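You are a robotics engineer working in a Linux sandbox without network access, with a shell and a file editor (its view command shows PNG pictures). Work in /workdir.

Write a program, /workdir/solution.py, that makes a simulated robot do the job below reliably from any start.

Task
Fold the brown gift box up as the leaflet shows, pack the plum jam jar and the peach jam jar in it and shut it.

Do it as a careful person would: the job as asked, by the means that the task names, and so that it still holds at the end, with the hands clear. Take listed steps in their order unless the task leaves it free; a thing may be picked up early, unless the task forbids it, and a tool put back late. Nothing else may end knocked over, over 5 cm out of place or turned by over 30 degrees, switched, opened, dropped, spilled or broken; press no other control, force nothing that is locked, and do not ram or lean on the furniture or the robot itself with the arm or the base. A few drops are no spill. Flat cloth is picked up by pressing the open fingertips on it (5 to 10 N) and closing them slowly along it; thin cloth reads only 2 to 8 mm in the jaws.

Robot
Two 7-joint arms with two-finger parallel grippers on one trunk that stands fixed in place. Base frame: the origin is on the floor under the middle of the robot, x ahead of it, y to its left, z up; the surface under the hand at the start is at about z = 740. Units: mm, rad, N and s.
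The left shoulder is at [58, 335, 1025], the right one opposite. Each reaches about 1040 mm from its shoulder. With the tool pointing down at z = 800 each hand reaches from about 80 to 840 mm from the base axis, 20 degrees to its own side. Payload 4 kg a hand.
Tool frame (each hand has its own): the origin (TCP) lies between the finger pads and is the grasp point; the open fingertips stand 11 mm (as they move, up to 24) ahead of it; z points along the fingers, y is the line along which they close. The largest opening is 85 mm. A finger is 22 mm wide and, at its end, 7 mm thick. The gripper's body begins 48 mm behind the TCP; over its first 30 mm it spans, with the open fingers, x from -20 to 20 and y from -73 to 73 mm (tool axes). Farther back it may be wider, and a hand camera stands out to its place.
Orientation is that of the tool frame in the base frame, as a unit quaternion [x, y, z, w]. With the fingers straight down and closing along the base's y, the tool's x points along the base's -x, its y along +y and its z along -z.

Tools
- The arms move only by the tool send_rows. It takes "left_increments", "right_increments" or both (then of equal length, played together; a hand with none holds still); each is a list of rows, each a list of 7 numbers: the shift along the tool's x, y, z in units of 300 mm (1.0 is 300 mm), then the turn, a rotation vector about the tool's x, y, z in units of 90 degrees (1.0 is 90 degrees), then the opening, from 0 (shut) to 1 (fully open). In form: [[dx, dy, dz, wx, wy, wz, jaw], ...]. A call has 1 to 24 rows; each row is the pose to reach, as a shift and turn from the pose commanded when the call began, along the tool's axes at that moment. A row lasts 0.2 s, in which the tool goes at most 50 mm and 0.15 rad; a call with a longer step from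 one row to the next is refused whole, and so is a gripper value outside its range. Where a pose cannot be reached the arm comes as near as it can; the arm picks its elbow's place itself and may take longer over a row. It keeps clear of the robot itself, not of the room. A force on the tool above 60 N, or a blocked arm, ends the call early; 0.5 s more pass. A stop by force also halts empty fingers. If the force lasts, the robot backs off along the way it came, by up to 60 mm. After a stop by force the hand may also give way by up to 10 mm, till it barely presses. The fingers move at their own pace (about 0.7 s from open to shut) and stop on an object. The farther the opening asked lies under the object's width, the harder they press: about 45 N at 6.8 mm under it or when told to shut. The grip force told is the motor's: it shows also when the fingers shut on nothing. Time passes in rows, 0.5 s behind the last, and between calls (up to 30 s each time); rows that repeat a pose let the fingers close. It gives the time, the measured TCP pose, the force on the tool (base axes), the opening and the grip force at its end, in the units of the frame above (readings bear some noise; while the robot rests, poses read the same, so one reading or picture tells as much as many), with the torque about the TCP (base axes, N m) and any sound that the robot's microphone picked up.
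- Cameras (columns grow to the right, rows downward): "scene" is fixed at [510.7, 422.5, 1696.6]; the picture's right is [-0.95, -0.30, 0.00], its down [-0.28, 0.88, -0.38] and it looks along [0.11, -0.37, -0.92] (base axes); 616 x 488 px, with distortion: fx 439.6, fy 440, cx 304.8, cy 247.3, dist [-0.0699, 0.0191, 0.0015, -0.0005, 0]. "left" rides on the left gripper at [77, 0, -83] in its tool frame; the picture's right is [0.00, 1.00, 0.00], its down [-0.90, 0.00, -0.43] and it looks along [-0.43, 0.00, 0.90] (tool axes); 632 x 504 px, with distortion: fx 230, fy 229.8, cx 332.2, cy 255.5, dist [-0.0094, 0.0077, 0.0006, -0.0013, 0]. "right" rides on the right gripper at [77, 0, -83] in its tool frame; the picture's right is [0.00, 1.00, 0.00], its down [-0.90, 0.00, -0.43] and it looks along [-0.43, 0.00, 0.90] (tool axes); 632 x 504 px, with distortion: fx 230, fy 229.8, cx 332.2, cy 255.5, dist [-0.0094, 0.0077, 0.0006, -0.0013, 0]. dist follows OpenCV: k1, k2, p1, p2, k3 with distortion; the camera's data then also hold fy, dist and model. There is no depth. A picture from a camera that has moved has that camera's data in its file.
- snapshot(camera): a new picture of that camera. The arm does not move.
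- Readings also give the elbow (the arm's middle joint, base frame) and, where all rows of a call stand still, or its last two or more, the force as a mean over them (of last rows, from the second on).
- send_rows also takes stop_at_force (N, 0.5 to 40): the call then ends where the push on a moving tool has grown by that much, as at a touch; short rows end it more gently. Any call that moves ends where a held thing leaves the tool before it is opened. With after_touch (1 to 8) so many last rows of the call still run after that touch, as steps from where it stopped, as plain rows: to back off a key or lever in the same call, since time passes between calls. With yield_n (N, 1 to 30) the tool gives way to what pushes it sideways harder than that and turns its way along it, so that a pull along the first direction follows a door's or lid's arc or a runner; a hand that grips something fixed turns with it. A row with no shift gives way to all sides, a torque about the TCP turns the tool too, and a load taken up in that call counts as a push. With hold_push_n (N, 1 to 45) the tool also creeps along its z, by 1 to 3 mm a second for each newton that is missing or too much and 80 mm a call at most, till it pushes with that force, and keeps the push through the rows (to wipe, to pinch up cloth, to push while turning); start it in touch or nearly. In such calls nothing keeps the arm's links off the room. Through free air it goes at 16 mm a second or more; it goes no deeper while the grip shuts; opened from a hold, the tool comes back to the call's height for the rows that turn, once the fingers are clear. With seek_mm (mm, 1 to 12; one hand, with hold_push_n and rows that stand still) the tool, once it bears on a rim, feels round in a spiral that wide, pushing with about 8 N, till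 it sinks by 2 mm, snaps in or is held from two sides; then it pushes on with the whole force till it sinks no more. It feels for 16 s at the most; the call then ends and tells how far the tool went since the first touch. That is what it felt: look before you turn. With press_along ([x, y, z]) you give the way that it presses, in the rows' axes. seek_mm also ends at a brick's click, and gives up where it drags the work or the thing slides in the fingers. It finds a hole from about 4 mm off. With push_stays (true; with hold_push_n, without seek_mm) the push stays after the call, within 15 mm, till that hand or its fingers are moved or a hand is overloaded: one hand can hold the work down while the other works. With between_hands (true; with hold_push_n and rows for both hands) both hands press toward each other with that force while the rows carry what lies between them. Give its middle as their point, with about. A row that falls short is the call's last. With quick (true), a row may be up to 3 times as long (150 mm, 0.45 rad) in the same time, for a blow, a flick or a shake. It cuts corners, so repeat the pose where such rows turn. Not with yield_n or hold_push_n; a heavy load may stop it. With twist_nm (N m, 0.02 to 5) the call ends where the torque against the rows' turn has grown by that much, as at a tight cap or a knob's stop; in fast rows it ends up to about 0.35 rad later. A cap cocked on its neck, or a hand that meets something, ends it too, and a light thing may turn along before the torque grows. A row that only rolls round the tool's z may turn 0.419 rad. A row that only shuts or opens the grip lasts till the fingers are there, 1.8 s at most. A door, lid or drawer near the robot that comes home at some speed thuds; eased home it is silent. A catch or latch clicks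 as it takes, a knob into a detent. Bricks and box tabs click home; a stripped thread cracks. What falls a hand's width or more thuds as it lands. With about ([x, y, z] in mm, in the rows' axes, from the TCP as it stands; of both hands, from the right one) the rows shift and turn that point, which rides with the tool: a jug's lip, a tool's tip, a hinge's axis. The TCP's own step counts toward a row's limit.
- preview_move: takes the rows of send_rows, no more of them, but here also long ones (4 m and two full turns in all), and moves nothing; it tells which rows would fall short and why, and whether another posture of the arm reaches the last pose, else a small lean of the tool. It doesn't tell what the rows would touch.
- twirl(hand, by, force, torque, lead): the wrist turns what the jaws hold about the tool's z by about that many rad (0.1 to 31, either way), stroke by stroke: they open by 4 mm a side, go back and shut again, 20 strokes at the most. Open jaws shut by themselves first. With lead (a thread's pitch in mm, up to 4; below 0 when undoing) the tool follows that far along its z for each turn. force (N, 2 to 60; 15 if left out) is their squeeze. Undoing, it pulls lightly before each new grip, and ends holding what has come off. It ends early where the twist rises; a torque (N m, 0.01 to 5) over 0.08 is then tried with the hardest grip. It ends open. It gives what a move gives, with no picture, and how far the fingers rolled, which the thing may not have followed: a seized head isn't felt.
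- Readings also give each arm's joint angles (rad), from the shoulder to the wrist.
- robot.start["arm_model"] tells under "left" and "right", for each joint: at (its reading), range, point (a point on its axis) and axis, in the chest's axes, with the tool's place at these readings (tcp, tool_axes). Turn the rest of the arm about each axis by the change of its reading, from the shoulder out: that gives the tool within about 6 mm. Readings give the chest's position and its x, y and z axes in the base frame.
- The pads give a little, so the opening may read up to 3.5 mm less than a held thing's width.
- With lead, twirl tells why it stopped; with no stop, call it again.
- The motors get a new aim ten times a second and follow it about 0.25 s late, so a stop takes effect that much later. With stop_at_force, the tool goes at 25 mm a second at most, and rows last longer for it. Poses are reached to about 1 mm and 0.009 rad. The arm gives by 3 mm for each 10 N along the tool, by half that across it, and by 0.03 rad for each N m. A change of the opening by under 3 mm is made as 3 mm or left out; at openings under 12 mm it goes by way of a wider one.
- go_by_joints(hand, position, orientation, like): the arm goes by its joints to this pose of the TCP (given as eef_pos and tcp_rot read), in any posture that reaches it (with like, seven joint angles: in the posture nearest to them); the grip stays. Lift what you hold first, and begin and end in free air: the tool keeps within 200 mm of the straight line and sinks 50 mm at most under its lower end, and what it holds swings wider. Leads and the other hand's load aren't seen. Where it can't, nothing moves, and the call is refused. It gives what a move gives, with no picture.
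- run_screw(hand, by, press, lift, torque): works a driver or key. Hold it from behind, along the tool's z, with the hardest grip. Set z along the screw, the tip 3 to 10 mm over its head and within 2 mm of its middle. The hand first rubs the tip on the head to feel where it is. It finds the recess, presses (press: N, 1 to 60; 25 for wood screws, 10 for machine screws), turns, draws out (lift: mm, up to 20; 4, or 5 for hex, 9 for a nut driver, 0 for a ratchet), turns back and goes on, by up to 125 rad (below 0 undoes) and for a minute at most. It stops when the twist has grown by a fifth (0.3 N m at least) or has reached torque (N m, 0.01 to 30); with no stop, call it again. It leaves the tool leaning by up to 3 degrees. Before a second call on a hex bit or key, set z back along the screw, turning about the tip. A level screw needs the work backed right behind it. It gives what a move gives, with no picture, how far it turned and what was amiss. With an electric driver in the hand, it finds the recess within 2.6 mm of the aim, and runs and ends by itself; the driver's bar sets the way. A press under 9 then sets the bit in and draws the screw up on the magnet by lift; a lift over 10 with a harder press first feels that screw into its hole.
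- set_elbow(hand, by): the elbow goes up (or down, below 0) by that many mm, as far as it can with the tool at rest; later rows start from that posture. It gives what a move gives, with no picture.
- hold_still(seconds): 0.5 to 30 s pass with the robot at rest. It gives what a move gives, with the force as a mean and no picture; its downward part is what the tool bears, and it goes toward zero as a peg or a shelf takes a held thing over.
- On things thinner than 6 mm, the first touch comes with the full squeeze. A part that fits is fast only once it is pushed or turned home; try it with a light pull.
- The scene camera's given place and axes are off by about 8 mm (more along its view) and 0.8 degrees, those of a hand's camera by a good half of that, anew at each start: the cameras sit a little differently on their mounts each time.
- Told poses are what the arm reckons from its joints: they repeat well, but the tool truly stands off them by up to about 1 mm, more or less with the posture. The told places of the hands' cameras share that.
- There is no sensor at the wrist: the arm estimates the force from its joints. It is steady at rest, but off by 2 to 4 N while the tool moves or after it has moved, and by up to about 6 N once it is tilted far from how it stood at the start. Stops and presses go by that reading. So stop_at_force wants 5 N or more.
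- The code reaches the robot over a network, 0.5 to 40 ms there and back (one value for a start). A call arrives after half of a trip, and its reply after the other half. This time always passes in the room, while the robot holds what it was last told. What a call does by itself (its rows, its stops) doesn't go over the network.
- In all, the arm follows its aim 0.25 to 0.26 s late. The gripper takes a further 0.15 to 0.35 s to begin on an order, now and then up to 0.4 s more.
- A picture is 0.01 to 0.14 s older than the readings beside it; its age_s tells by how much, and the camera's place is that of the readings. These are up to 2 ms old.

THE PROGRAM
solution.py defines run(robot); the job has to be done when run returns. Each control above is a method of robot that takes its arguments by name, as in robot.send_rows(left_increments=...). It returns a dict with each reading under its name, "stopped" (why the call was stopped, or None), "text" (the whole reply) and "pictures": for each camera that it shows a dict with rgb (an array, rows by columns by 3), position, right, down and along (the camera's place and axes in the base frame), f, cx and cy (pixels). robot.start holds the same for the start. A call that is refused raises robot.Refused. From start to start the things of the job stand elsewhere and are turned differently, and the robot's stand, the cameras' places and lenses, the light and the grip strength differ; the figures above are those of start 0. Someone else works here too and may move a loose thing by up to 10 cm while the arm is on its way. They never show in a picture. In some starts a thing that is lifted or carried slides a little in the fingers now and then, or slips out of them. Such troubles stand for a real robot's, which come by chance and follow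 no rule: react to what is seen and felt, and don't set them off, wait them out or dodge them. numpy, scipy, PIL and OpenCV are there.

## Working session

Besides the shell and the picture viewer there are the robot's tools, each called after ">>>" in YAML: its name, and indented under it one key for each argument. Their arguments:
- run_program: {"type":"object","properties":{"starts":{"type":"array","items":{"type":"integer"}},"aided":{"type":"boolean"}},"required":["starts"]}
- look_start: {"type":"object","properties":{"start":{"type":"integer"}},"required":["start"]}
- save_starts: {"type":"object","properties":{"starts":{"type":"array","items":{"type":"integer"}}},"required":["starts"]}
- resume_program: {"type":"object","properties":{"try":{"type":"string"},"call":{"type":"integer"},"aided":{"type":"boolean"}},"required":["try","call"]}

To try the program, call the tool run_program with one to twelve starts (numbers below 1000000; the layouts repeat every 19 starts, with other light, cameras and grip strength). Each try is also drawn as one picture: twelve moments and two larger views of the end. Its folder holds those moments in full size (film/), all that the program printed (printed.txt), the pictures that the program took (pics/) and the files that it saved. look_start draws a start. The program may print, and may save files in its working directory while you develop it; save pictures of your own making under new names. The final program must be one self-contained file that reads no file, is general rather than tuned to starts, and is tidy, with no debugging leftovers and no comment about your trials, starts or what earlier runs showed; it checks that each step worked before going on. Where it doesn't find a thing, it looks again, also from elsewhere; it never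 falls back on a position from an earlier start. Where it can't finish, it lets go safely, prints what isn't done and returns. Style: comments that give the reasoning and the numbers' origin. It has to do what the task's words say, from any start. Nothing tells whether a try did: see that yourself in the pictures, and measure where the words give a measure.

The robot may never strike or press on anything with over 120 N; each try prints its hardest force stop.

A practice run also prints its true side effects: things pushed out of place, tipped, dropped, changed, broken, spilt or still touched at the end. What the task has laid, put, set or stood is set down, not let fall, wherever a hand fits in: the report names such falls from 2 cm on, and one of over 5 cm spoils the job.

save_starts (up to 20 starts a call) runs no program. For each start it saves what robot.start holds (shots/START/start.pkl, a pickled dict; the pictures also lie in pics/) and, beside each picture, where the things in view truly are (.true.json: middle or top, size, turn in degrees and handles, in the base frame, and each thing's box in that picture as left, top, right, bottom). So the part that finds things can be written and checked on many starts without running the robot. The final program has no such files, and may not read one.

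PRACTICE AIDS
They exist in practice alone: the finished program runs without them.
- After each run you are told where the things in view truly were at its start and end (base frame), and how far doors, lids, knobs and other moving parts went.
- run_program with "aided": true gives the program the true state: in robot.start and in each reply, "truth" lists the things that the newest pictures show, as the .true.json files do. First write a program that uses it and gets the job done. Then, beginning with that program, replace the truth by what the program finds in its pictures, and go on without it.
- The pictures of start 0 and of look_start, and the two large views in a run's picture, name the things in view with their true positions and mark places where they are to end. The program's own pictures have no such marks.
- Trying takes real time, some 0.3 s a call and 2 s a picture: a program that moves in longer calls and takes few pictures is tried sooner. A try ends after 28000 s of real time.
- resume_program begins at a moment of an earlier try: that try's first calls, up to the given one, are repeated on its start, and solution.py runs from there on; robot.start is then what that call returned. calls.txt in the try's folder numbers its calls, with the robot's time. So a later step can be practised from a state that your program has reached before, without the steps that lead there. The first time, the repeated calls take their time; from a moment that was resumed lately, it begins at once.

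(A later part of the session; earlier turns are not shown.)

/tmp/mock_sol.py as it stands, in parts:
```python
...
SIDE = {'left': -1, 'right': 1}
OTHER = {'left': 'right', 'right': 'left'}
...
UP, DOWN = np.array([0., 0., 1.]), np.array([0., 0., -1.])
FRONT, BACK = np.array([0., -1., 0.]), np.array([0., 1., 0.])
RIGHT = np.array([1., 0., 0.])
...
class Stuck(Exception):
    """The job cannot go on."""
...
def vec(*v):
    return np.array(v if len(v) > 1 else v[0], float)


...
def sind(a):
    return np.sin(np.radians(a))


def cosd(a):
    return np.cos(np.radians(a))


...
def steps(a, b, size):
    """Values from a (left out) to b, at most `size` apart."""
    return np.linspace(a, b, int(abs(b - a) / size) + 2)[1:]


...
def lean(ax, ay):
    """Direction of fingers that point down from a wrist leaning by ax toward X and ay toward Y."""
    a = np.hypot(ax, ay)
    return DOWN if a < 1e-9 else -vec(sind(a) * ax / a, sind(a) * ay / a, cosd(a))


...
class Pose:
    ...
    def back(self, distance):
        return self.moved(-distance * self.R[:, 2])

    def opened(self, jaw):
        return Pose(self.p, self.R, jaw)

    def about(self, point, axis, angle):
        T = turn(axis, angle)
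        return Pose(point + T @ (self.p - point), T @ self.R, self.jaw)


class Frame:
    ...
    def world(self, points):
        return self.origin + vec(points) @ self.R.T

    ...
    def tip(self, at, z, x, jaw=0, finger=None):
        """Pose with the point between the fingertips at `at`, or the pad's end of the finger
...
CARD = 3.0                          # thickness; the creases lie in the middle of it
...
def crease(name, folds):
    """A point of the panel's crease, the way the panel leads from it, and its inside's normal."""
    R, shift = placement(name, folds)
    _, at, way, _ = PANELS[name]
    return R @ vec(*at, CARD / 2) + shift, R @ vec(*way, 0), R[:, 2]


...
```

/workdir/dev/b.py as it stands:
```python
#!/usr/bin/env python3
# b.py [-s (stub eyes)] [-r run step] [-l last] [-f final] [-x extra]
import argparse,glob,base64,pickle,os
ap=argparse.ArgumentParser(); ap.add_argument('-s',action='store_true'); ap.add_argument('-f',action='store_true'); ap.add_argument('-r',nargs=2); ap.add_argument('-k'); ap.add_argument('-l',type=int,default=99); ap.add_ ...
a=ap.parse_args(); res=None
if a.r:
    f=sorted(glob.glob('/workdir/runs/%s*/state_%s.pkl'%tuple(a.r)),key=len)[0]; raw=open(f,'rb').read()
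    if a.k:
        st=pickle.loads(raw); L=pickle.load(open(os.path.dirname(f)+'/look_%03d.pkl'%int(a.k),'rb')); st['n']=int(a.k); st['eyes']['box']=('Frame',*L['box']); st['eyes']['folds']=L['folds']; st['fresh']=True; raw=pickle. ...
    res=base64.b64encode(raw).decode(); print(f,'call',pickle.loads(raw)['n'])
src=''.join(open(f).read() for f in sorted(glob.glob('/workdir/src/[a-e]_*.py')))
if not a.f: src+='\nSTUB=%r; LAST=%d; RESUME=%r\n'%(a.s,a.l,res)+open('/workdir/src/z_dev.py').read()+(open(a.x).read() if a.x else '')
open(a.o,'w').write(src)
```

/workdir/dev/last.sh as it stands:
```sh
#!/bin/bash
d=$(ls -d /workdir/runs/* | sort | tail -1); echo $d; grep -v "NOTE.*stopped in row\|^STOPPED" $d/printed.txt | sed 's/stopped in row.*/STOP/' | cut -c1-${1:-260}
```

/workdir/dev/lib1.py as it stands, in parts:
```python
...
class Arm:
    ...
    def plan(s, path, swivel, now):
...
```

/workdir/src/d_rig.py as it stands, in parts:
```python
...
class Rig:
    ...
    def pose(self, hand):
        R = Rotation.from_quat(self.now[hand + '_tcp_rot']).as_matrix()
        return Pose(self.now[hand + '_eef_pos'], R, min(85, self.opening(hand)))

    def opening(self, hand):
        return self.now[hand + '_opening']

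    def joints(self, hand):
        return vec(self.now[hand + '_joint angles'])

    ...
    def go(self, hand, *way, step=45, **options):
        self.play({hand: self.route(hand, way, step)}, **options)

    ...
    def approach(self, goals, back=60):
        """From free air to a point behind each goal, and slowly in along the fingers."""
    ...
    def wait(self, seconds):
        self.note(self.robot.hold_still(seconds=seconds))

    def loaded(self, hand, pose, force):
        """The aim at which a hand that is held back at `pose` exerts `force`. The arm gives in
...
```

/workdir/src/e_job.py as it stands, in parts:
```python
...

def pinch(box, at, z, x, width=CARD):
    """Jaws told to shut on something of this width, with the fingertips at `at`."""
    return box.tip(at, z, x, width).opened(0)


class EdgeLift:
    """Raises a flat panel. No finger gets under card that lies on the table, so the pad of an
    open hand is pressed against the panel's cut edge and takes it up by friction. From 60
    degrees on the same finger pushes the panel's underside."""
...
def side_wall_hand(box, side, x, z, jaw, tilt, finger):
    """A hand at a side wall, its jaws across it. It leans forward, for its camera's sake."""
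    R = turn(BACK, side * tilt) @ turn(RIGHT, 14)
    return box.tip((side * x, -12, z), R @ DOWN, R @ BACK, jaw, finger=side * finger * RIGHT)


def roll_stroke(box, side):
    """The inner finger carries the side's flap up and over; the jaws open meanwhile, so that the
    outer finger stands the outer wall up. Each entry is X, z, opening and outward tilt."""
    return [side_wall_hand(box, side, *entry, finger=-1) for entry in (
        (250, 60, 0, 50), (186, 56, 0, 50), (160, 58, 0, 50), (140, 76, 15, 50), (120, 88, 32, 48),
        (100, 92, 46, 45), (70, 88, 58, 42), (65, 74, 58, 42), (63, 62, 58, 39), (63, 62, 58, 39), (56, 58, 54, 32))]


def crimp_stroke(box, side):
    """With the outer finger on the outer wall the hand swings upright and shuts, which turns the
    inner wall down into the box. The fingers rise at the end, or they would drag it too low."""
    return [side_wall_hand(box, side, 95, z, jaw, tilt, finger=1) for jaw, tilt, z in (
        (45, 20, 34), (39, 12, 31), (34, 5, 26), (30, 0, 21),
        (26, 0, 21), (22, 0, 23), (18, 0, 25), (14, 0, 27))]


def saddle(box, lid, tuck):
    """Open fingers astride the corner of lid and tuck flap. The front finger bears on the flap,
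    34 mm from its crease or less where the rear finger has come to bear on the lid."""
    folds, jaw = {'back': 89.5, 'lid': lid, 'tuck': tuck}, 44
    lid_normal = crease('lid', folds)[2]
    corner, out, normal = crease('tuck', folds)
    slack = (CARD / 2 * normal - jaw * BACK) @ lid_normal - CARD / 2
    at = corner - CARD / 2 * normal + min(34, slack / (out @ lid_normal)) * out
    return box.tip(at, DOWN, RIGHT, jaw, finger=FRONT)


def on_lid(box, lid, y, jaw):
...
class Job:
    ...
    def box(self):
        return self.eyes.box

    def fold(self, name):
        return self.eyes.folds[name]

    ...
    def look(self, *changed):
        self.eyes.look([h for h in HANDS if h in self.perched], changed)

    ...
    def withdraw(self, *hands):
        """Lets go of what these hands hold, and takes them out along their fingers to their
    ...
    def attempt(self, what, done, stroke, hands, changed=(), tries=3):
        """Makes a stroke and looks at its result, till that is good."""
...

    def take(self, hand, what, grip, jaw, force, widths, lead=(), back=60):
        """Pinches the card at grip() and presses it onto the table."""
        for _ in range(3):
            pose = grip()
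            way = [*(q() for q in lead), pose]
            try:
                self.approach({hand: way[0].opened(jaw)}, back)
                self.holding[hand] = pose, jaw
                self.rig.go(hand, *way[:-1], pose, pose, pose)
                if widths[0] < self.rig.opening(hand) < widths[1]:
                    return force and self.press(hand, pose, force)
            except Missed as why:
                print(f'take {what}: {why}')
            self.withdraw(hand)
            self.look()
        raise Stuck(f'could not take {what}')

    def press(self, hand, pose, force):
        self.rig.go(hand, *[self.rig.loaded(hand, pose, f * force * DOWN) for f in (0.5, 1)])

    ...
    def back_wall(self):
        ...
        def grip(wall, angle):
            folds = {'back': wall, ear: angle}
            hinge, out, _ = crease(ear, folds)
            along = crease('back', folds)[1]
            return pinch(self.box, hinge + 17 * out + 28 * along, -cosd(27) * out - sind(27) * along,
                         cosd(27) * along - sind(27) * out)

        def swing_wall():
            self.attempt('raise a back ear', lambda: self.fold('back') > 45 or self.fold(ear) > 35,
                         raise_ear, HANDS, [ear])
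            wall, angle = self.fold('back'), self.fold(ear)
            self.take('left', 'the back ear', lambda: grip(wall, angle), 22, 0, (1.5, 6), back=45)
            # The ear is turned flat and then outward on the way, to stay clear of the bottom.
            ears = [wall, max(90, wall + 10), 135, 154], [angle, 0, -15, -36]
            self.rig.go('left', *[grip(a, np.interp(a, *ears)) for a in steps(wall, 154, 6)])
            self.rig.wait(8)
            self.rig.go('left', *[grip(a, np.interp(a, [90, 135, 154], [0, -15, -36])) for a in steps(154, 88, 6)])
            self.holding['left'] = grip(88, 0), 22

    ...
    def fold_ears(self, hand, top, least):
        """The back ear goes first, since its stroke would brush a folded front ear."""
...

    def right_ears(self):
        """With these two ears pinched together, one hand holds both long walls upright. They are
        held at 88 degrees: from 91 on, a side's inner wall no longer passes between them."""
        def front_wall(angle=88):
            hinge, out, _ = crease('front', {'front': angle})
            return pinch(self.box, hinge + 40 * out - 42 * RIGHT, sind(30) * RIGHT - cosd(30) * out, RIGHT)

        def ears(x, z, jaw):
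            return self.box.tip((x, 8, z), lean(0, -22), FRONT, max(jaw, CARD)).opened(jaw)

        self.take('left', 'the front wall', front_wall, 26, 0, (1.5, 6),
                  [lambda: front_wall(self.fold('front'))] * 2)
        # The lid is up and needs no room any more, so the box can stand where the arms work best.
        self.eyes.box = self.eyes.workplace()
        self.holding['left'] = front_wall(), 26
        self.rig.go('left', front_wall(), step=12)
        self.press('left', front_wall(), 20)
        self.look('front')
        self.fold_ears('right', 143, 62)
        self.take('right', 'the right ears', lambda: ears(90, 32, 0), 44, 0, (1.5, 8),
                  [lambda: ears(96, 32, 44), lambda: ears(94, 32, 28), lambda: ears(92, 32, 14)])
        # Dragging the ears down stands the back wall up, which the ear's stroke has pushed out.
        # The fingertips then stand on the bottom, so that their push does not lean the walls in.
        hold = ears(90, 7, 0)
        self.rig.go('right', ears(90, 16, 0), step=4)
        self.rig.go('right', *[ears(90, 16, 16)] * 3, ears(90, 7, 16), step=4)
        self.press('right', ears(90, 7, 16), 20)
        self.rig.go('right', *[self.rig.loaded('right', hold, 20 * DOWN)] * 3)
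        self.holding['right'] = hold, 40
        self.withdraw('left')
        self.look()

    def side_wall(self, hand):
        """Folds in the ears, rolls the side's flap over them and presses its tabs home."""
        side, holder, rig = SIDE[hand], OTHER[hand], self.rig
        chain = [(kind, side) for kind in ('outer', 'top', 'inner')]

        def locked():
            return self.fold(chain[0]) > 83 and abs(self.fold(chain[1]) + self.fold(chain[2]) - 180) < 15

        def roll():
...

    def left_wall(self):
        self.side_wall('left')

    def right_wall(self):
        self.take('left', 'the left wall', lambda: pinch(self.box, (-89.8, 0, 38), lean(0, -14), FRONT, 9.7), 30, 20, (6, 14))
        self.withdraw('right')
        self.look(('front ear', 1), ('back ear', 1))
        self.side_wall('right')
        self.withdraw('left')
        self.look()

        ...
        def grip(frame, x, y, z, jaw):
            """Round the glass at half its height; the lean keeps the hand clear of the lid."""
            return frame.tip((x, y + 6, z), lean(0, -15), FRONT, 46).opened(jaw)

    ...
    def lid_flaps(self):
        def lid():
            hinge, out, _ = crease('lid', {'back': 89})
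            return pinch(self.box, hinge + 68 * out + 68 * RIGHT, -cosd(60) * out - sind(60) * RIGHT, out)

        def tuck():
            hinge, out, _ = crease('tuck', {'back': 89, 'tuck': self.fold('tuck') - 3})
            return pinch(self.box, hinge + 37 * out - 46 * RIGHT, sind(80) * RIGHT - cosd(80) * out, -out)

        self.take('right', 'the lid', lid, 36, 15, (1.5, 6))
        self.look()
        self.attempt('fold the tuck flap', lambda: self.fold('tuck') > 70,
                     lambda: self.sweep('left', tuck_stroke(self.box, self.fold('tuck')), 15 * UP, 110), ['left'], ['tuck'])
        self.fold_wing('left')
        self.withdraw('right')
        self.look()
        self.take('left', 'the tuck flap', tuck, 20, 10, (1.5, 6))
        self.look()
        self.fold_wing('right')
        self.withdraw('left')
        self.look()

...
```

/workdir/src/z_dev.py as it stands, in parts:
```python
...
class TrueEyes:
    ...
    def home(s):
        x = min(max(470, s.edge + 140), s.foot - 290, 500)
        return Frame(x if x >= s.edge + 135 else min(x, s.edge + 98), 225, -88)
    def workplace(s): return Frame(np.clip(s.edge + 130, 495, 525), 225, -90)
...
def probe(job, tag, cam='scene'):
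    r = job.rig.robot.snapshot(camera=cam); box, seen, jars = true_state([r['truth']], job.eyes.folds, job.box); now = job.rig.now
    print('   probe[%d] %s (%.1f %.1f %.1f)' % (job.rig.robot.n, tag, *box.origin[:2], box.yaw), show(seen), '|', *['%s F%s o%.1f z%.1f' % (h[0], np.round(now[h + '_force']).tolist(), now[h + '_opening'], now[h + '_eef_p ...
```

```bash
cd /workdir && dev/last.sh 200 | head -34
```

```text
/workdir/runs/043_start10
STEP 4 right_ears [48] t=118.1
   probe[53] right_ears:730 (495.1 224.7 -90.1) FRO=88 BAC=82 lBE=7 rT=3 | l F[-1.0, -3.0, 2.0] o2.9 z62.0 r F[-0.0, -0.0, -2.0] o85.0 z162.5
  look[55] t=127 r (495.1 224.9 -90.2) FRO=88 BAC=82 lBE=7 rBE=-16 rT=3 | unseen [] | sw [67, 9]
  look[62] t=148 r (492.7 228.0 -90.1) FRO=88 BAC=80 lBE=7 rBE=88 | unseen ['rBE'] | sw [66, -7]
  look[69] t=166 r (493.8 227.7 -89.6) FRO=88 BAC=80 lBE=7 rFE=82 rBE=88 rT=-5 | unseen [] | sw [66, -4]
   probe[76] right_ears:739 (494.0 227.4 -89.6) rFE=95 rBE=96 FRO=88 BAC=82 lBE=7 | l F[-1.0, 1.0, 20.0] o3.2 z60.6 r F[-8.0, -4.0, 20.0] o3.6 z52.8
   probe[78] right_ears:740 (494.1 227.6 -89.4) rFE=82 rBE=82 FRO=88 BAC=81 lBE=7 | l F[-3.0, 0.0, 20.0] o3.2 z60.5 r F[-1.0, -0.0, 1.0] o15.8 z30.0
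   probe[81] right_ears:742 (494.4 227.6 -89.4) rFE=89 rBE=89 FRO=88 BAC=82 lBE=7 | l F[-1.0, 0.0, 19.0] o3.2 z60.5 r F[0.0, -3.0, 21.0] o3.2 z29.0
  look[83] t=192 l (494.8 227.5 -89.4) FRO=89 BAC=82 lBE=7 rFE=89 rBE=89 | unseen [] | sw [86, 14]
STEP 5 left_wall [83] t=191.9
  look[90] t=212 l (494.9 227.6 -89.5) FRO=88 BAC=82 lBE=88 rFE=89 rBE=89 | unseen ['lBE'] | sw [87, 14]
  look[97] t=232 l (495.9 228.0 -90.1) FRO=88 BAC=82 lFE=88 lBE=88 rFE=89 rBE=89 | unseen ['lFE'] | sw [86, 14]
   probe[100] roll:764 (498.1 214.5 -92.7) rFE=90 rO=21 rBE=90 FRO=88 BAC=81 | l F[0.0, -2.0, 2.0] o0.0 z74.1 r F[3.0, 1.0, 4.0] o2.9 z29.1
   probe[102] roll:766 (497.0 212.9 -91.8) rFE=90 rO=21 rBE=90 FRO=88 BAC=81 lFE=88 | l F[0.0, -1.0, 2.0] o0.0 z71.0 r F[2.0, -1.0, 5.0] o2.9 z29.1
   probe[104] roll:768 (496.9 227.2 -90.3) rFE=90 lI=7 rBE=90 rO=7 lT=8 lO=28 FRO=88 BAC=81 lFE=88 | l F[0.0, -4.0, 1.0] o0.0 z70.4 r F[0.0, -0.0, 1.0] o3.2 z30.1
   probe[108] roll:771 (497.0 227.9 -90.4) lFE=90 lI=79 lO=90 rFE=90 lT=78 rBE=90 rO=5 lBE=89 FRO=88 BAC=82 | l F[2.0, -2.0, 4.0] o29.5 z44.1 r F[-0.0, 2.0, -1.0] o2.9 z29.4
   probe[110] roll:773 (496.8 228.2 -90.3) lFE=90 lI=111 lO=90 lT=70 rFE=90 rBE=90 rO=5 lBE=90 FRO=88 BAC=82 | l F[-1.0, -3.0, -2.0] o9.4 z50.7 r F[1.0, 2.0, 2.0] o3.2 z29.7
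   probe[112] roll:774 (496.8 227.4 -90.4) rFE=90 rBE=90 rO=5 lI=58 lT=44 lFE=88 lO=50 FRO=88 BAC=82 | l F[1.0, -2.0, 0.0] o29.9 z119.3 r F[-1.0, 1.0, 3.0] o2.9 z29.6
  look[114] t=259 l (497.0 228.1 -90.3) FRO=88 BAC=82 lFE=88 lBE=88 lO=50 lT=44 lI=58 rFE=90 rBE=90 rO=5 | unseen [] | sw [61, 16]
   probe[119] roll:764 (497.9 211.8 -91.4) rFE=90 rO=21 rBE=90 FRO=88 BAC=81 lT=44 lO=50 lFE=88 | l F[-1.0, -4.0, 2.0] o0.0 z75.1 r F[2.0, 0.0, 2.0] o2.9 z29.1
   probe[121] roll:766 (497.9 211.7 -91.4) rFE=90 rO=21 rBE=90 FRO=88 BAC=81 lO=50 lT=44 lFE=88 | l F[-1.0, -1.0, 2.0] o0.0 z70.3 r F[-2.0, -1.0, 3.0] o2.9 z29.1
   probe[123] roll:768 (498.1 227.2 -90.0) rFE=90 rBE=90 rO=8 lT=44 lI=58 lO=50 FRO=88 BAC=82 lFE=88 | l F[-1.0, -2.0, 2.0] o0.0 z70.6 r F[0.0, -1.0, 2.0] o3.2 z29.8
roll the left side wall: STOP
  look[128] t=285 l (498.7 226.2 -89.6) FRO=88 BAC=88 lFE=88 lBE=88 lO=51 lT=28 lI=61 rFE=91 rBE=90 rO=5 | unseen [] | sw [81, 17]
   probe[131] roll:764 (497.0 210.4 -90.8) rFE=91 rBE=91 rO=21 FRO=88 BAC=88 lT=28 lO=51 lFE=88 | l F[0.0, -3.0, 3.0] o0.0 z74.9 r F[1.0, 1.0, 0.0] o2.9 z29.4
   probe[133] roll:766 (497.6 210.2 -90.8) rFE=91 rBE=91 rO=21 FRO=88 BAC=88 lO=51 lT=28 lFE=88 | l F[-0.0, -3.0, 2.0] o0.0 z70.7 r F[-0.0, -0.0, 1.0] o2.9 z29.2
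   probe[135] roll:768 (497.2 227.7 -89.5) rFE=90 rBE=90 rO=8 lT=28 lI=61 lO=50 FRO=88 BAC=88 lFE=88 | l F[-0.0, -3.0, 2.0] o0.0 z70.9 r F[2.0, -0.0, 1.0] o2.9 z29.9
   probe[138] roll:771 (498.0 227.5 -89.8) lI=119 rFE=90 rBE=90 lFE=117 rO=5 lO=86 lBE=115 FRO=92 BAC=91 | l F[-11.0, 0.0, 50.0] o50.4 z69.2 r F[3.0, 1.0, 18.0] o2.9 z28.8
   probe[140] roll:773 (497.9 227.8 -89.9) lI=120 rFE=90 rBE=90 lFE=111 rO=5 lO=86 lBE=110 FRO=92 BAC=91 | l F[-6.0, -19.0, 30.0] o49.3 z67.8 r F[3.0, 0.0, 18.0] o2.9 z28.9
   NOTE[141] left hand out of reach, approached as far as the arm can: row 1 (row 1: the arm can't take that pose from this posture; short by 0
roll the left side wall: the left hand is out of reach
  look[144] t=311 l (496.7 228.1 -89.4) FRO=91 BAC=91 lFE=88 lBE=88 lO=51 lT=21 lI=73 rFE=90 rBE=90 rO=5 | unseen [] | sw [59, 19]
FAILED Stuck('could not roll the left side wall') [144]
```

```bash
cd /workdir && cat > dev/x1.py <<'E'

def xroll(self, hand='left'):
    side, holder, rig = SIDE[hand], OTHER[hand], self.rig
    hold, way = self.holding[holder][0], roll_stroke(self.box, side)
    tipped = [hold.about(self.box.world((-side * 94, 0, 0)), self.box.R @ (side * FRONT), a) for a in np.linspace(0, 22, 7)]
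    self.approach({hand: way[0]}, back=0)
    rig.go(holder, *tipped); rig.go(hand, way[1], step=20); rig.go(holder, *tipped[::-1]); self.press(holder, hold, 20)
    crimp = crimp_stroke(self.box, side)
    rig.go(hand, *way[2:7], step=10)
    for x, z, jaw, tilt in ((65, 74, 58, 42), (64, 69, 58, 41), (63, 65, 58, 40), (63, 62, 58, 39), (63, 59, 58, 38), (63, 56, 58, 37), (56, 52, 54, 30)):
        c = side_wall_hand(self.box, side, x, z, jaw, tilt, finger=-1)
        rig.go(hand, c, c, step=6); probe(self, 'tip %d %d' % (x, z), hand)
        if z in (62, 56): rig.robot.snapshot(camera='right')
    for k, c in list(enumerate(crimp)):
        rig.go(hand, c, c, step=10); probe(self, 'crimp%d' % k, hand)
    shut = side_wall_hand(self.box, side, 94.7, 28, 9.7, 0, finger=1).opened(0)
    rig.go(hand, shut, shut, shut); probe(self, 'shut', hand)
STEPS = [xroll] * 6
E
python3 dev/b.py -s -r 043_start10 c97 -l 6 -x dev/x1.py
```

```text
/workdir/runs/043_start10/state_c97.pkl call 97
```

>>> resume_program:
  try: "043_start10"
  call: 97
  aided: true

```text
start 10: the program ran to its end; ended at 264 s after 40 calls; force stops 0; side effects: gift box is still touched; gift box right front ear is still touched; gift box right back ear is still touched; gift box right side is still touched; gift box left side is still touched; gift box left inner is still touched; picture: runs/044_start10/film.png
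truly, at the start (base frame, mm): brown gift box middle [415.0, 189.0, 741.0], turned -98.0 degrees; plum jam jar middle [357.0, -161.0, 763.0], turned -84.0 degrees; brown gift box inside top [419.0, 188.0, 743.0], turned -98.0 degrees; peach jam jar middle [476.0, -112.0, 763.0], turned -92.0 degrees; brown gift box left back ear middle [515.0, 289.0, 741.0], turned to 0.0 degrees (shut 90.0, open 0.0); brown gift box back wall middle [500.0, 176.0, 741.0], turned to -0.0 degrees (shut 90.0, open 0.0); brown gift box left outer wall middle [433.0, 312.0, 741.0], turned to -0.0 degrees (shut 90.0, open 0.0); brown gift box left wall top middle [438.0, 347.0, 741.0], turned to 0.0 degrees (shut 90.0, open 0.0); brown gift box left lid wing middle [598.0, 268.0, 741.0], turned to 0.0 degrees (shut 90.0, open 0.0); brown gift box lid middle [583.0, 164.0, 741.0], turned to -0.0 degrees (shut 90.0, open 0.0); brown gift box left inner wall middle [443.0, 381.0, 741.0], turned to 0.0 degrees (shut 90.0, open 0.0); brown gift box left front ear middle [348.0, 313.0, 741.0], turned to -0.0 degrees (shut 90.0, open 0.0); brown gift box front wall middle [331.0, 201.0, 741.0], turned to 0.0 degrees (shut 90.0, open 0.0); brown gift box right lid wing middle [567.0, 60.0, 741.0], turned to 0.0 degrees (shut 90.0, open 0.0); brown gift box right back ear middle [481.0, 64.0, 741.0], turned to 0.0 degrees (shut 90.0, open 0.0); brown gift box right inner wall middle [387.0, -3.0, 741.0], turned to 0.0 degrees (shut 90.0, open 0.0)
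truly, at the end (base frame, mm): brown gift box middle [497.0, 228.0, 743.0], turned -90.0 degrees; plum jam jar middle [357.0, -161.0, 763.0], turned -84.0 degrees; brown gift box inside top [501.0, 228.0, 744.0], turned -90.0 degrees; brown gift box left inner wall middle [497.0, 315.0, 778.0], turned to 110.3 degrees (shut 90.0, open 0.0); brown gift box left outer wall middle [497.0, 321.0, 776.0], turned to 90.0 degrees (shut 90.0, open 0.0); brown gift box left wall top middle [497.0, 317.0, 808.0], turned to 69.7 degrees (shut 90.0, open 0.0); brown gift box right front ear middle [465.0, 138.0, 772.0], turned to 89.8 degrees (shut 90.0, open 0.0); brown gift box right back ear middle [531.0, 138.0, 774.0], turned to 90.0 degrees (shut 90.0, open 0.0); brown gift box right outer wall middle [496.0, 103.0, 743.0], turned to 4.3 degrees (shut 90.0, open 0.0); brown gift box left back ear middle [531.0, 318.0, 777.0], turned to 89.5 degrees (shut 90.0, open 0.0); brown gift box right wall top middle [496.0, 68.0, 746.0], turned to 1.0 degrees (shut 90.0, open 0.0); brown gift box front wall middle [442.0, 228.0, 774.0], turned to 88.6 degrees (shut 90.0, open 0.0); brown gift box right inner wall middle [496.0, 34.0, 748.0], turned to 0.2 degrees (shut 90.0, open 0.0); brown gift box back wall middle [555.0, 228.0, 774.0], turned to 82.6 degrees (shut 90.0, open 0.0); brown gift box left lid wing middle [566.0, 332.0, 859.0], turned to 0.0 degrees (shut 90.0, open 0.0); brown gift box right lid wing middle [565.0, 121.0, 856.0], turned to 0.0 degrees (shut 90.0, open 0.0)
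truly, parts that move: brown gift box left back ear turns from 90 (shut) to 0 (open) degrees: 0 at the start, 0 to 141.5 on the way, 89.5 at the end; brown gift box back wall turns from 90 (shut) to 0 (open) degrees: -0 at the start, -0 to 87.9 on the way, 82.6 at the end; brown gift box left outer wall turns from 90 (shut) to 0 (open) degrees: -0 at the start, -0 to 90.4 on the way, 90 at the end; brown gift box left wall top turns from 90 (shut) to 0 (open) degrees: 0 at the start, 0 to 84.7 on the way, 69.7 at the end; brown gift box left lid wing turns from 90 (shut) to 0 (open) degrees: 0 at the start, 0 to 0 on the way, 0 at the end; brown gift box lid turns from 90 (shut) to 0 (open) degrees: -0 at the start, -0.4 to 0.1 on the way, 0 at the end; brown gift box left inner wall turns from 90 (shut) to 0 (open) degrees: 0 at the start, 0 to 110.3 on the way, 110.3 at the end; brown gift box left front ear turns from 90 (shut) to 0 (open) degrees: -0 at the start, -1.1 to 151.1 on the way, 89.5 at the end
82 | l F[0.0, -2.0, 5.0] o58.0 z65.0 r F[1.0, 1.0, 20.0] o2.9 z29.1
   probe[109] tip 63 65 (497.2 228.0 -90.5) lT=80 rFE=90 lFE=90 lO=90 rBE=90 rO=5 lI=13 lBE=90 FRO=89 BAC=82 | l F[-0.0, -1.0, 6.0] o58.3 z61.7 r F[1.0, 1.0, 20.0] o2.9 z29.1
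   probe[111] tip 63 62 (497.2 228.0 -90.5) lT=81 rFE=90 lFE=90 lO=90 rBE=90 rO=5 lI=18 lBE=90 FRO=89 BAC=82 | l F[0.0, -2.0, 7.0] o58.3 z59.5 r F[1.0, 1.0, 20.0] o2.9 z29.0
   probe[114] tip 63 59 (497.2 228.0 -90.5) lT=82 rFE=90 lFE=90 lO=90 rBE=90 rO=5 lI=24 lBE=90 FRO=89 BAC=82 | l F[-0.0, -3.0, 6.0] o58.3 z57.3 r F[1.0, 1.0, 20.0] o2.9 z29.0
   probe[116] tip 63 56 (497.2 228.0 -90.5) lT=82 lFE=90 lO=90 rFE=90 rBE=90 rO=5 lI=31 lBE=90 FRO=89 BAC=82 | l F[-1.0, -3.0, 6.0] o58.3 z53.8 r F[1.0, 1.0, 20.0] o2.9 z29.0
   probe[119] tip 56 52 (497.2 227.9 -90.4) lT=81 lFE=90 rFE=90 lO=90 lI=34 rBE=90 rO=4 lBE=90 FRO=89 BAC=83 | l F[1.0, -3.0, 4.0] o54.7 z55.6 r F[2.0, 1.0, 20.0] o2.9 z29.0
   probe[121] crimp0 (497.1 228.0 -90.5) lT=82 rFE=90 lI=36 lFE=90 lO=90 rBE=90 rO=4 lBE=90 FRO=89 BAC=83 | l F[1.0, -1.0, 3.0] o45.4 z62.0 r F[2.0, 1.0, 19.0] o2.9 z29.0
   probe[123] crimp1 (497.0 228.0 -90.5) lT=84 lI=51 rFE=90 lFE=90 lO=90 rBE=90 rO=4 lBE=90 FRO=89 BAC=83 | l F[1.0, -2.0, 2.0] o39.2 z56.4 r F[2.0, 1.0, 21.0] o2.9 z29.0
   probe[125] crimp2 (497.0 227.9 -90.5) lFE=89 lI=63 lT=84 rFE=90 lO=89 rBE=90 rO=4 lBE=89 FRO=89 BAC=83 | l F[-1.0, -1.0, 2.0] o34.9 z49.6 r F[2.0, 1.0, 20.0] o2.9 z29.0
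   probe[127] crimp3 (497.0 228.0 -90.5) lI=71 lFE=89 lO=89 rFE=90 lT=85 rBE=90 rO=4 lBE=90 FRO=89 BAC=83 | l F[1.0, 2.0, 4.0] o30.2 z44.8 r F[1.0, 0.0, 21.0] o2.9 z29.0
   probe[129] crimp4 (497.0 227.9 -90.4) lFE=89 lI=75 lO=89 rFE=90 lT=85 rBE=90 rO=4 lBE=90 FRO=89 BAC=83 | l F[2.0, 0.0, 3.0] o26.6 z44.6 r F[1.0, 1.0, 20.0] o2.9 z29.0
   probe[131] crimp5 (497.0 227.9 -90.4) lFE=89 lI=80 lO=89 rFE=90 lT=85 rBE=90 rO=4 lBE=89 FRO=89 BAC=83 | l F[-1.0, -0.0, 2.0] o22.3 z45.8 r F[1.0, 1.0, 20.0] o2.9 z29.0
   probe[133] crimp6 (497.0 227.7 -90.5) lFE=89 lI=84 lO=89 lT=83 rFE=90 rBE=90 rO=4 lBE=89 FRO=89 BAC=83 | l F[2.0, -2.0, 1.0] o19.4 z48.4 r F[1.0, 0.0, 21.0] o3.2 z29.0
   probe[135] crimp7 (497.0 227.6 -90.5) lFE=89 lI=97 lO=89 lT=75 rFE=90 rBE=90 rO=4 lBE=89 FRO=89 BAC=83 | l F[2.0, -2.0, 0.0] o15.8 z50.0 r F[1.0, -0.0, 21.0] o3.2 z29.1
   probe[137] shut (496.6 227.7 -90.3) lFE=90 lI=110 lO=90 lT=70 rFE=90 rBE=90 rO=4 lBE=90 FRO=89 BAC=83 | l F[2.0, 0.0, -2.0] o9.7 z50.7 r F[1.0, -1.0, 21.0] o3.2 z29.1
DONE 263.8 clicks 0
```

```bash
cd /workdir && cat > dev/x1.py <<'E'

def xroll(self, hand='left'):
    side, holder, rig = SIDE[hand], OTHER[hand], self.rig
    shut = side_wall_hand(self.box, side, 94.7, 28, 9.7, 0, finger=1).opened(0)
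    rig.aim[hand] = shut
    for f in (10, 20, 30, 40, 50):
        rig.go(hand, rig.loaded(hand, shut, f * DOWN), step=3); probe(self, 'down%d' % f, hand)
    rig.go(hand, *[rig.pose(hand).opened(30)] * 3); probe(self, 'open', hand)
STEPS = [xroll] * 6
E
python3 dev/b.py -s -r 043_start10 c97 -l 6 -x dev/x1.py; tail -3 runs/044_start10/calls.txt
```

```text
/workdir/runs/043_start10/state_c97.pkl call 97
135 262.5 s snapshot
136 263.8 s send_rows
137 263.8 s snapshot
```

>>> resume_program:
  try: "044_start10"
  call: 136
  aided: true

```text
start 10: the program ran to its end; ended at 271 s after 12 calls; force stops 0; side effects: gift box is still touched; gift box right front ear is still touched; gift box right back ear is still touched; gift box right side is still touched; picture: runs/045_start10/film.png
truly, at the start (base frame, mm): brown gift box middle [415.0, 189.0, 741.0], turned -98.0 degrees; plum jam jar middle [357.0, -161.0, 763.0], turned -84.0 degrees; brown gift box inside top [419.0, 188.0, 743.0], turned -98.0 degrees; peach jam jar middle [476.0, -112.0, 763.0], turned -92.0 degrees; brown gift box left back ear middle [515.0, 289.0, 741.0], turned to 0.0 degrees (shut 90.0, open 0.0); brown gift box back wall middle [500.0, 176.0, 741.0], turned to -0.0 degrees (shut 90.0, open 0.0); brown gift box left outer wall middle [433.0, 312.0, 741.0], turned to -0.0 degrees (shut 90.0, open 0.0); brown gift box left wall top middle [438.0, 347.0, 741.0], turned to 0.0 degrees (shut 90.0, open 0.0); brown gift box left lid wing middle [598.0, 268.0, 741.0], turned to 0.0 degrees (shut 90.0, open 0.0); brown gift box lid middle [583.0, 164.0, 741.0], turned to -0.0 degrees (shut 90.0, open 0.0); brown gift box left inner wall middle [443.0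, 381.0, 741.0], turned to 0.0 degrees (shut 90.0, open 0.0); brown gift box left front ear middle [348.0, 313.0, 741.0], turned to -0.0 degrees (shut 90.0, open 0.0); brown gift box front wall middle [331.0, 201.0, 741.0], turned to 0.0 degrees (shut 90.0, open 0.0); brown gift box right lid wing middle [567.0, 60.0, 741.0], turned to 0.0 degrees (shut 90.0, open 0.0); brown gift box right back ear middle [481.0, 64.0, 741.0], turned to 0.0 degrees (shut 90.0, open 0.0); brown gift box right inner wall middle [387.0, -3.0, 741.0], turned to 0.0 degrees (shut 90.0, open 0.0)
truly, at the end (base frame, mm): brown gift box middle [497.0, 228.0, 741.0], turned -90.0 degrees; plum jam jar middle [357.0, -161.0, 763.0], turned -84.0 degrees; brown gift box inside top [501.0, 228.0, 743.0], turned -90.0 degrees; brown gift box left inner wall middle [497.0, 315.0, 775.0], turned to 100.3 degrees (shut 90.0, open 0.0); brown gift box left outer wall middle [497.0, 322.0, 773.0], turned to 89.6 degrees (shut 90.0, open 0.0); brown gift box right front ear middle [465.0, 138.0, 772.0], turned to 89.7 degrees (shut 90.0, open 0.0); brown gift box left wall top middle [497.0, 318.0, 805.0], turned to 79.0 degrees (shut 90.0, open 0.0); brown gift box right back ear middle [530.0, 138.0, 774.0], turned to 89.8 degrees (shut 90.0, open 0.0); brown gift box right outer wall middle [496.0, 103.0, 744.0], turned to 4.2 degrees (shut 90.0, open 0.0); brown gift box left back ear middle [531.0, 318.0, 774.0], turned to 89.4 degrees (shut 90.0, open 0.0); brown gift box right wall top middle [496.0, 68.0, 746.0], turned to 1.0 degrees (shut 90.0, open 0.0); brown gift box front wall middle [442.0, 228.0, 773.0], turned to 88.7 degrees (shut 90.0, open 0.0); brown gift box right inner wall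 middle [496.0, 34.0, 750.0], turned to 0.2 degrees (shut 90.0, open 0.0); brown gift box back wall middle [555.0, 228.0, 773.0], turned to 82.7 degrees (shut 90.0, open 0.0); brown gift box right lid wing middle [565.0, 123.0, 856.0], turned to 0.0 degrees (shut 90.0, open 0.0); brown gift box left lid wing middle [566.0, 333.0, 856.0], turned to 0.0 degrees (shut 90.0, open 0.0)
truly, parts that move: brown gift box left back ear turns from 90 (shut) to 0 (open) degrees: 0 at the start, 0 to 90.2 on the way, 89.4 at the end; brown gift box back wall turns from 90 (shut) to 0 (open) degrees: -0 at the start, -0 to 82.7 on the way, 82.7 at the end; brown gift box left outer wall turns from 90 (shut) to 0 (open) degrees: -0 at the start, -0 to 90.4 on the way, 89.6 at the end; brown gift box left wall top turns from 90 (shut) to 0 (open) degrees: 0 at the start, 0 to 84.7 on the way, 79 at the end; brown gift box left lid wing turns from 90 (shut) to 0 (open) degrees: 0 at the start, 0 to 0 on the way, 0 at the end; brown gift box lid turns from 90 (shut) to 0 (open) degrees: -0 at the start, -0 to -0 on the way, 0 at the end; brown gift box left inner wall turns from 90 (shut) to 0 (open) degrees: 0 at the start, 0 to 110.3 on the way, 100.3 at the end; brown gift box left front ear turns from 90 (shut) to 0 (open) degrees: -0 at the start, -0 to 90.1 on the way, 89.5 at the end
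STEP 5 xroll [97] t=263.8
   probe[99] down10 (496.8 228.0 -90.1) lFE=90 lI=110 lO=90 lT=70 rFE=90 rBE=90 rO=4 lBE=90 FRO=89 BAC=83 | l F[2.0, 2.0, 5.0] o9.4 z48.6 r F[1.0, -0.0, 21.0] o2.9 z28.8
   probe[101] down20 (496.8 228.0 -90.1) lFE=90 lI=110 lO=90 lT=70 rFE=90 rBE=90 rO=4 lBE=90 FRO=89 BAC=83 | l F[2.0, 2.0, 16.0] o9.4 z48.5 r F[2.0, 0.0, 20.0] o2.9 z28.8
   probe[103] down30 (496.8 228.0 -90.1) lFE=90 lI=103 lO=90 lT=78 rFE=90 rBE=90 rO=4 lBE=90 FRO=89 BAC=83 | l F[2.0, 2.0, 24.0] o9.7 z47.4 r F[2.0, 0.0, 20.0] o2.9 z28.8
   probe[105] down40 (496.8 228.1 -90.1) lFE=90 lI=101 lO=90 rFE=90 lT=80 rBE=90 rO=4 lBE=90 FRO=89 BAC=83 | l F[4.0, -1.0, 26.0] o9.4 z42.7 r F[2.0, 0.0, 20.0] o2.9 z28.8
   NOTE[106] heard: click, click
   probe[107] down50 (496.8 228.1 -90.1) lFE=90 lI=100 lO=90 rFE=90 lT=80 rBE=90 rO=4 lBE=90 FRO=89 BAC=83 | l F[5.0, 0.0, 34.0] o9.4 z42.5 r F[2.0, 1.0, 19.0] o2.9 z28.8
   probe[109] open (496.8 228.1 -90.1) lFE=90 lI=100 lO=90 rFE=90 lT=79 rBE=90 rO=4 lBE=89 FRO=89 BAC=83 | l F[1.0, -1.0, 1.0] o30.2 z41.9 r F[2.0, 0.0, 20.0] o2.9 z28.8
DONE 270.8 clicks 2
```

```bash
cd /workdir && python3 - <<'E'
s=open('src/e_job.py').read()
a=s.index("def roll_stroke"); b=s.index("def saddle")
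s=s[:a]+'''def roll_stroke(box, side):
    """The inner finger carries the side's flap up and over; the jaws open meanwhile, so that the
    outer finger stands the outer wall up. Each entry is X, z, opening and outward tilt."""
    return [side_wall_hand(box, side, *entry, finger=-1) for entry in (
        (250, 60, 0, 50), (186, 56, 0, 50), (160, 58, 0, 50), (140, 76, 15, 50), (120, 88, 32, 48),
        (100, 92, 46, 45), (70, 88, 58, 42))]


def curled_stroke(box, side):
    """The same for a flap that has sprung back from an earlier roll: here the inner finger has
    to stay above it till the outer wall stands."""
    return [side_wall_hand(box, side, x, z, 85, tilt, finger=1)
            for x, z, tilt in ((165, 40, 55), (145, 30, 58), (120, 30, 58), (97, 34, 52))]


def crimp_stroke(box, side):
    """The inner finger first bears close to the wall's narrow top, whose crease would otherwise
    leave the bending to its neighbour. Then the hand swings upright about the outer finger and
    shuts, which turns the inner wall down. It rises at the end, as the tabs ride over the bottom."""
    return ([side_wall_hand(box, side, *entry, finger=-1) for entry in (
                (65, 74, 58, 42), (63, 61, 58, 39), (63, 61, 58, 39), (56, 57, 54, 32))]
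            + [side_wall_hand(box, side, 95, z, jaw, tilt, finger=1) for jaw, tilt, z in (
                (45, 20, 34), (39, 12, 31), (34, 5, 26), (30, 0, 21), (26, 0, 21), (22, 0, 23),
                (18, 0, 25), (14, 0, 27))])


'''+s[b:]
a=s.index("    def right_ears(self):"); b=s.index("    def left_wall(self):")
s=s[:a]+'''    def right_ears(self):
        """With these two ears pinched together, one hand holds both long walls upright. They are
        held at 88 degrees: from 91 on, a side's inner wall no longer passes between them."""
        def front_wall(angle=88):
            hinge, out, _ = crease('front', {'front': angle})
            return pinch(self.box, hinge + 40 * out - 42 * RIGHT, sind(30) * RIGHT - cosd(30) * out, RIGHT)

        def ears(y, z, jaw):
            """Open fingers stand a little farther out, where the ears' ends rest."""
            return self.box.tip((90 + jaw / 7, y, z), lean(0, -20), FRONT, max(jaw, CARD)).opened(jaw)

        def back_ear(wall, jaw):
            return ears(28, 32, jaw).about(self.box.world(54 * BACK), self.box.R @ RIGHT, wall - 90)

        def stand_back_wall():
            """The ear's stroke has pushed the wall out; let go from 93 degrees, it rests at 88."""
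            self.take('right', 'the back ear', lambda: [back_ear(self.fold('back'), jaw) for jaw in (44, 28, 14, 0)], (1.5, 6))
            self.rig.go('right', *[back_ear(a, 0) for a in steps(self.fold('back'), 97, 3)])
            self.rig.wait(2)
            self.holding['right'] = back_ear(90, 0), 30

        self.take('left', 'the front wall', lambda: [front_wall(self.fold('front')).opened(26)]
                  + [front_wall(self.fold('front'))] * 3 + [front_wall()], (1.5, 6))
        # The lid is up and needs no room any more, so the box can stand where the arms work best.
        self.eyes.box = self.eyes.workplace()
        self.holding['left'] = front_wall(), 26
        self.rig.go('left', front_wall(), step=12)
        self.press('left', front_wall(), 20)
        self.look('front')
        self.fold_ears('right', 143, 62)
        self.attempt('stand the back wall up', lambda: self.fold('back') > 85, stand_back_wall, ['right'], ['back'])
        # The fingertips stand on the bottom, so that their push does not lean the walls in.
        self.take('right', 'the right ears', lambda: [ears(7, z, jaw) for z, jaw in (
            (14, 44), (14, 28), (12, 16), (6, 16), (6, 16), (6, 0))], (1.5, 8), 20)
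        self.withdraw('left')
        self.look()

    def side_wall(self, hand):
        """Folds in the ears, rolls the side's flap over them and presses its tabs home."""
        side, holder, rig = SIDE[hand], OTHER[hand], self.rig
        chain, clicks = [(kind, side) for kind in ('outer', 'top', 'inner')], rig.clicks

        def standing():
            return self.fold(chain[0]) > 83 and self.fold(chain[1]) + self.fold(chain[2]) > 165

        def get_under():
            # An ear that rests under 85 degrees wedges the outer wall.
            self.fold_ears(hand, 155, 84)
            hold, way = self.holding[holder][0], roll_stroke(self.box, side)
            # The holder tips the box, so that a finger gets under the flap above any jar.
            tipped = [hold.about(self.box.world((-side * 94, 0, 0)), self.box.R @ (side * FRONT), a)
                      for a in np.linspace(0, 22, 7)]
            self.approach({hand: way[0]}, back=0)
            rig.go(holder, *tipped)
            try:
                rig.go(hand, way[1], step=20)
            finally:
                rig.go(holder, *tipped[::-1])
                self.press(holder, hold, 20)
            return way[2:]

        def roll():
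            if self.fold(chain[0]) < 30:
                way = get_under()
            else:
                way = curled_stroke(self.box, side)
                self.approach({hand: way[0]}, back=40)
            crimp = crimp_stroke(self.box, side)
            shut = side_wall_hand(self.box, side, 94.7, 28, 9.7, 0, finger=1).opened(0)
            rig.go(hand, *way, *crimp[:8], step=10)
            rig.go(hand, *[pose for pose in crimp[8:] + [shut, shut] for _ in range(2)])
            # The tabs now stand over their slots. The shut fingers drag the inner wall down, slip
            # at some 25 N, and come to bear on the wall's top.
            self.holding[hand] = shut, 30
            for force in (35, 50, 60, 70):
                if rig.clicks < clicks + 2 and rig.force(hand)[2] < 45 and rig.opening(hand) < 14:
                    rig.go(hand, rig.loaded(hand, shut, force * DOWN), step=3)
            self.holding[hand] = rig.pose(hand).opened(0), 30

        def press_home():
            top = self.box.tip((side * 87, -12, 67), lean(0, -14), FRONT)
            self.approach({hand: top.back(2)})
            self.press(hand, top, 40)
            rig.wait(2)

        self.attempt(f'roll the {hand} side wall', standing, roll, [hand], chain)
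        self.attempt(f'press the {hand} tabs home', lambda: rig.clicks >= clicks + 2, press_home, [hand], chain)

'''+s[b:]
a=s.index("    def take(self"); b=s.index("    def press(self")
s=s[:a]+'''    def take(self, hand, what, plan, widths, force=0, back=60):
        """Pinches the card. plan() gives the poses from open to shut; the opening then has to lie
        within `widths`. With a force, the hand also presses the box onto the table."""
        for _ in range(3):
            way = plan()
            try:
                self.approach({hand: way[0]}, back)
                self.holding[hand] = way[-1], way[0].jaw
                self.rig.go(hand, *way[1:], way[-1], way[-1])
                if widths[0] < self.rig.opening(hand) < widths[1]:
                    return self.press(hand, way[-1], force) if force else None
            except Missed as why:
                print(f'take {what}: {why}')
            self.withdraw(hand)
            self.look()
        raise Stuck(f'could not take {what}')

'''+s[b:]
s=s.replace('''def pinch(box, at, z, x, width=CARD):
    """Jaws told to shut on something of this width, with the fingertips at `at`."""
    return box.tip(at, z, x, width).opened(0)
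''','''def pinch(box, at, z, x, width=CARD):
    """Jaws told to shut on something of this width, with the fingertips at `at`."""
    return box.tip(at, z, x, width).opened(0)


def closing(pose, jaw):
    return [pose.opened(jaw), pose]
''')
s=s.replace("self.take('left', 'the back ear', lambda: grip(wall, angle), 22, 0, (1.5, 6), back=45)","self.take('left', 'the back ear', lambda: closing(grip(wall, angle), 22), (1.5, 6), back=45)")
s=s.replace("self.take('left', 'the left wall', lambda: pinch(self.box, (-89.8, 0, 38), lean(0, -14), FRONT, 9.7), 30, 20, (6, 14))","self.take('left', 'the left wall', lambda: closing(pinch(self.box, (-89.8, 0, 38), lean(0, -14), FRONT, 9.7), 30), (6, 14), 20)")
s=s.replace("self.take('right', 'the lid', lid, 36, 15, (1.5, 6))","self.take('right', 'the lid', lambda: closing(lid(), 36), (1.5, 6), 15)")
s=s.replace("self.take('left', 'the tuck flap', tuck, 20, 10, (1.5, 6))","self.take('left', 'the tuck flap', lambda: closing(tuck(), 20), (1.5, 6), 10)")
open('src/e_job.py','w').write(s)
s=open('src/d_rig.py').read()
s=s.replace("""    def joints(self, hand):""","""    def force(self, hand):
        return vec(self.now[hand + '_force'])

    def joints(self, hand):""")
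open('src/d_rig.py','w').write(s)
E
cat > dev/x1.py <<'E'
STEPS = [Job.left_wall] * 6
E
python3 dev/b.py -s -r 043_start10 c114 -l 6 -x dev/x1.py
```

```text
/workdir/runs/043_start10/state_c114.pkl call 114
```

>>> resume_program:
  try: "043_start10"
  call: 114
  aided: true

```text
start 10: the program ran to its end; ended at 326 s after 28 calls; force stops 2, the hardest at 79 N; side effects: gift box right front ear is still touched; gift box right back ear is still touched; gift box right side is still touched; picture: runs/046_start10/film.png
truly, at the start (base frame, mm): brown gift box middle [415.0, 189.0, 741.0], turned -98.0 degrees; plum jam jar middle [357.0, -161.0, 763.0], turned -84.0 degrees; brown gift box inside top [419.0, 188.0, 743.0], turned -98.0 degrees; peach jam jar middle [476.0, -112.0, 763.0], turned -92.0 degrees; brown gift box left back ear middle [515.0, 289.0, 741.0], turned to 0.0 degrees (shut 90.0, open 0.0); brown gift box back wall middle [500.0, 176.0, 741.0], turned to -0.0 degrees (shut 90.0, open 0.0); brown gift box left outer wall middle [433.0, 312.0, 741.0], turned to -0.0 degrees (shut 90.0, open 0.0); brown gift box left wall top middle [438.0, 347.0, 741.0], turned to 0.0 degrees (shut 90.0, open 0.0); brown gift box left lid wing middle [598.0, 268.0, 741.0], turned to 0.0 degrees (shut 90.0, open 0.0); brown gift box lid middle [583.0, 164.0, 741.0], turned to -0.0 degrees (shut 90.0, open 0.0); brown gift box left inner wall middle [443.0, 381.0, 741.0], turned to 0.0 degrees (shut 90.0, open 0.0); brown gift box left front ear middle [348.0, 313.0, 741.0], turned to -0.0 degrees (shut 90.0, open 0.0); brown gift box front wall middle [331.0, 201.0, 741.0], turned to 0.0 degrees (shut 90.0, open 0.0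); brown gift box right lid wing middle [567.0, 60.0, 741.0], turned to 0.0 degrees (shut 90.0, open 0.0); brown gift box right back ear middle [481.0, 64.0, 741.0], turned to 0.0 degrees (shut 90.0, open 0.0); brown gift box right inner wall middle [387.0, -3.0, 741.0], turned to 0.0 degrees (shut 90.0, open 0.0)
truly, at the end (base frame, mm): brown gift box middle [498.0, 227.0, 742.0], turned -90.0 degrees; plum jam jar middle [357.0, -161.0, 763.0], turned -84.0 degrees; brown gift box inside top [502.0, 227.0, 743.0], turned -90.0 degrees; peach jam jar middle [476.0, -112.0, 763.0], turned -92.0 degrees; brown gift box right front ear middle [468.0, 137.0, 772.0], turned to 89.9 degrees (shut 90.0, open 0.0); brown gift box right back ear middle [527.0, 137.0, 771.0], turned to 89.9 degrees (shut 90.0, open 0.0); brown gift box right outer wall middle [498.0, 102.0, 744.0], turned to 4.5 degrees (shut 90.0, open 0.0); brown gift box right wall top middle [498.0, 67.0, 747.0], turned to 1.0 degrees (shut 90.0, open 0.0); brown gift box front wall middle [444.0, 227.0, 773.0], turned to 89.6 degrees (shut 90.0, open 0.0); brown gift box right lid wing middle [550.0, 122.0, 857.0], turned to 0.0 degrees (shut 90.0, open 0.0); brown gift box right inner wall middle [498.0, 33.0, 750.0], turned to 0.2 degrees (shut 90.0, open 0.0); brown gift box back wall middle [552.0, 227.0, 773.0], turned to 91.8 degrees (shut 90.0, open 0.0); brown gift box left inner wall middle [499.0, 339.0, 817.0], turned to 70.7 degrees (shut 90.0, open 0.0); brown gift box left wall top middle [499.0, 361.0, 794.0], turned to 17.6 degrees (shut 90.0, open 0.0); brown gift box left lid wing middle [550.0, 332.0, 857.0], turned to 0.1 degrees (shut 90.0, open 0.0); brown gift box lid middle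 [550.0, 227.0, 857.0], turned to -1.2 degrees (shut 90.0, open 0.0)
truly, parts that move: brown gift box left back ear turns from 90 (shut) to 0 (open) degrees: 0 at the start, 0 to 133.9 on the way, 119.7 at the end; brown gift box back wall turns from 90 (shut) to 0 (open) degrees: -0 at the start, -0 to 91.8 on the way, 91.8 at the end; brown gift box left outer wall turns from 90 (shut) to 0 (open) degrees: -0 at the start, -0 to 91 on the way, 84.3 at the end; brown gift box left wall top turns from 90 (shut) to 0 (open) degrees: 0 at the start, -4.3 to 77.9 on the way, 17.6 at the end; brown gift box left lid wing turns from 90 (shut) to 0 (open) degrees: 0 at the start, 0 to 0.1 on the way, 0.1 at the end; brown gift box lid turns from 90 (shut) to 0 (open) degrees: -0 at the start, -1.2 to -0 on the way, -1.2 at the end; brown gift box left inner wall turns from 90 (shut) to 0 (open) degrees: 0 at the start, 0 to 125.8 on the way, 70.7 at the end; brown gift box left front ear turns from 90 (shut) to 0 (open) degrees: -0 at the start, -0 to 117.9 on the way, 88.3 at the end
STEP 5 left_wall [114] t=259.1
   NOTE[119] stopped in row 22 (left hand): the force on the tool passed its limit at 75 N (the readings are from after the stop); the commande
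roll the left side wall: stopped in row 22 (left hand): the force on the tool passed its limit at 75 N (the readings are from after the stop); the commanded pose is now the measured one
   NOTE[120] stopped in row 4 (left hand): the held thing left the tool; the commanded pose is now the measured one
  look[122] t=280 l (497.2 227.9 -90.1) FRO=88 BAC=88 lFE=88 lBE=88 lO=51 lT=29 lI=59 rFE=90 rBE=90 rO=4 | unseen [] | sw [86, 16]
   NOTE[126] stopped in row 12 (left hand): the held thing left the tool; the commanded pose is now the measured one
  look[134] t=306 l (497.1 228.0 -90.0) FRO=91 BAC=88 lFE=88 lBE=88 lO=51 lT=28 lI=71 rFE=90 rBE=90 rO=4 | unseen [] | sw [61, 16]
   NOTE[139] stopped in row 22 (left hand): the force on the tool passed its limit at 79 N (the readings are from after the stop); the commande
roll the left side wall: stopped in row 22 (left hand): the force on the tool passed its limit at 79 N (the readings are from after the stop); the commanded pose is now the measured one
   NOTE[140] stopped in row 4 (left hand): the held thing left the tool; the commanded pose is now the measured one
  look[142] t=326 l (498.3 227.0 -90.0) FRO=90 BAC=92 lFE=88 lBE=88 lO=51 lT=18 lI=71 rFE=90 rBE=90 rO=4 | unseen [] | sw [86, 16]
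FAILED Stuck('could not roll the left side wall') [142]
```

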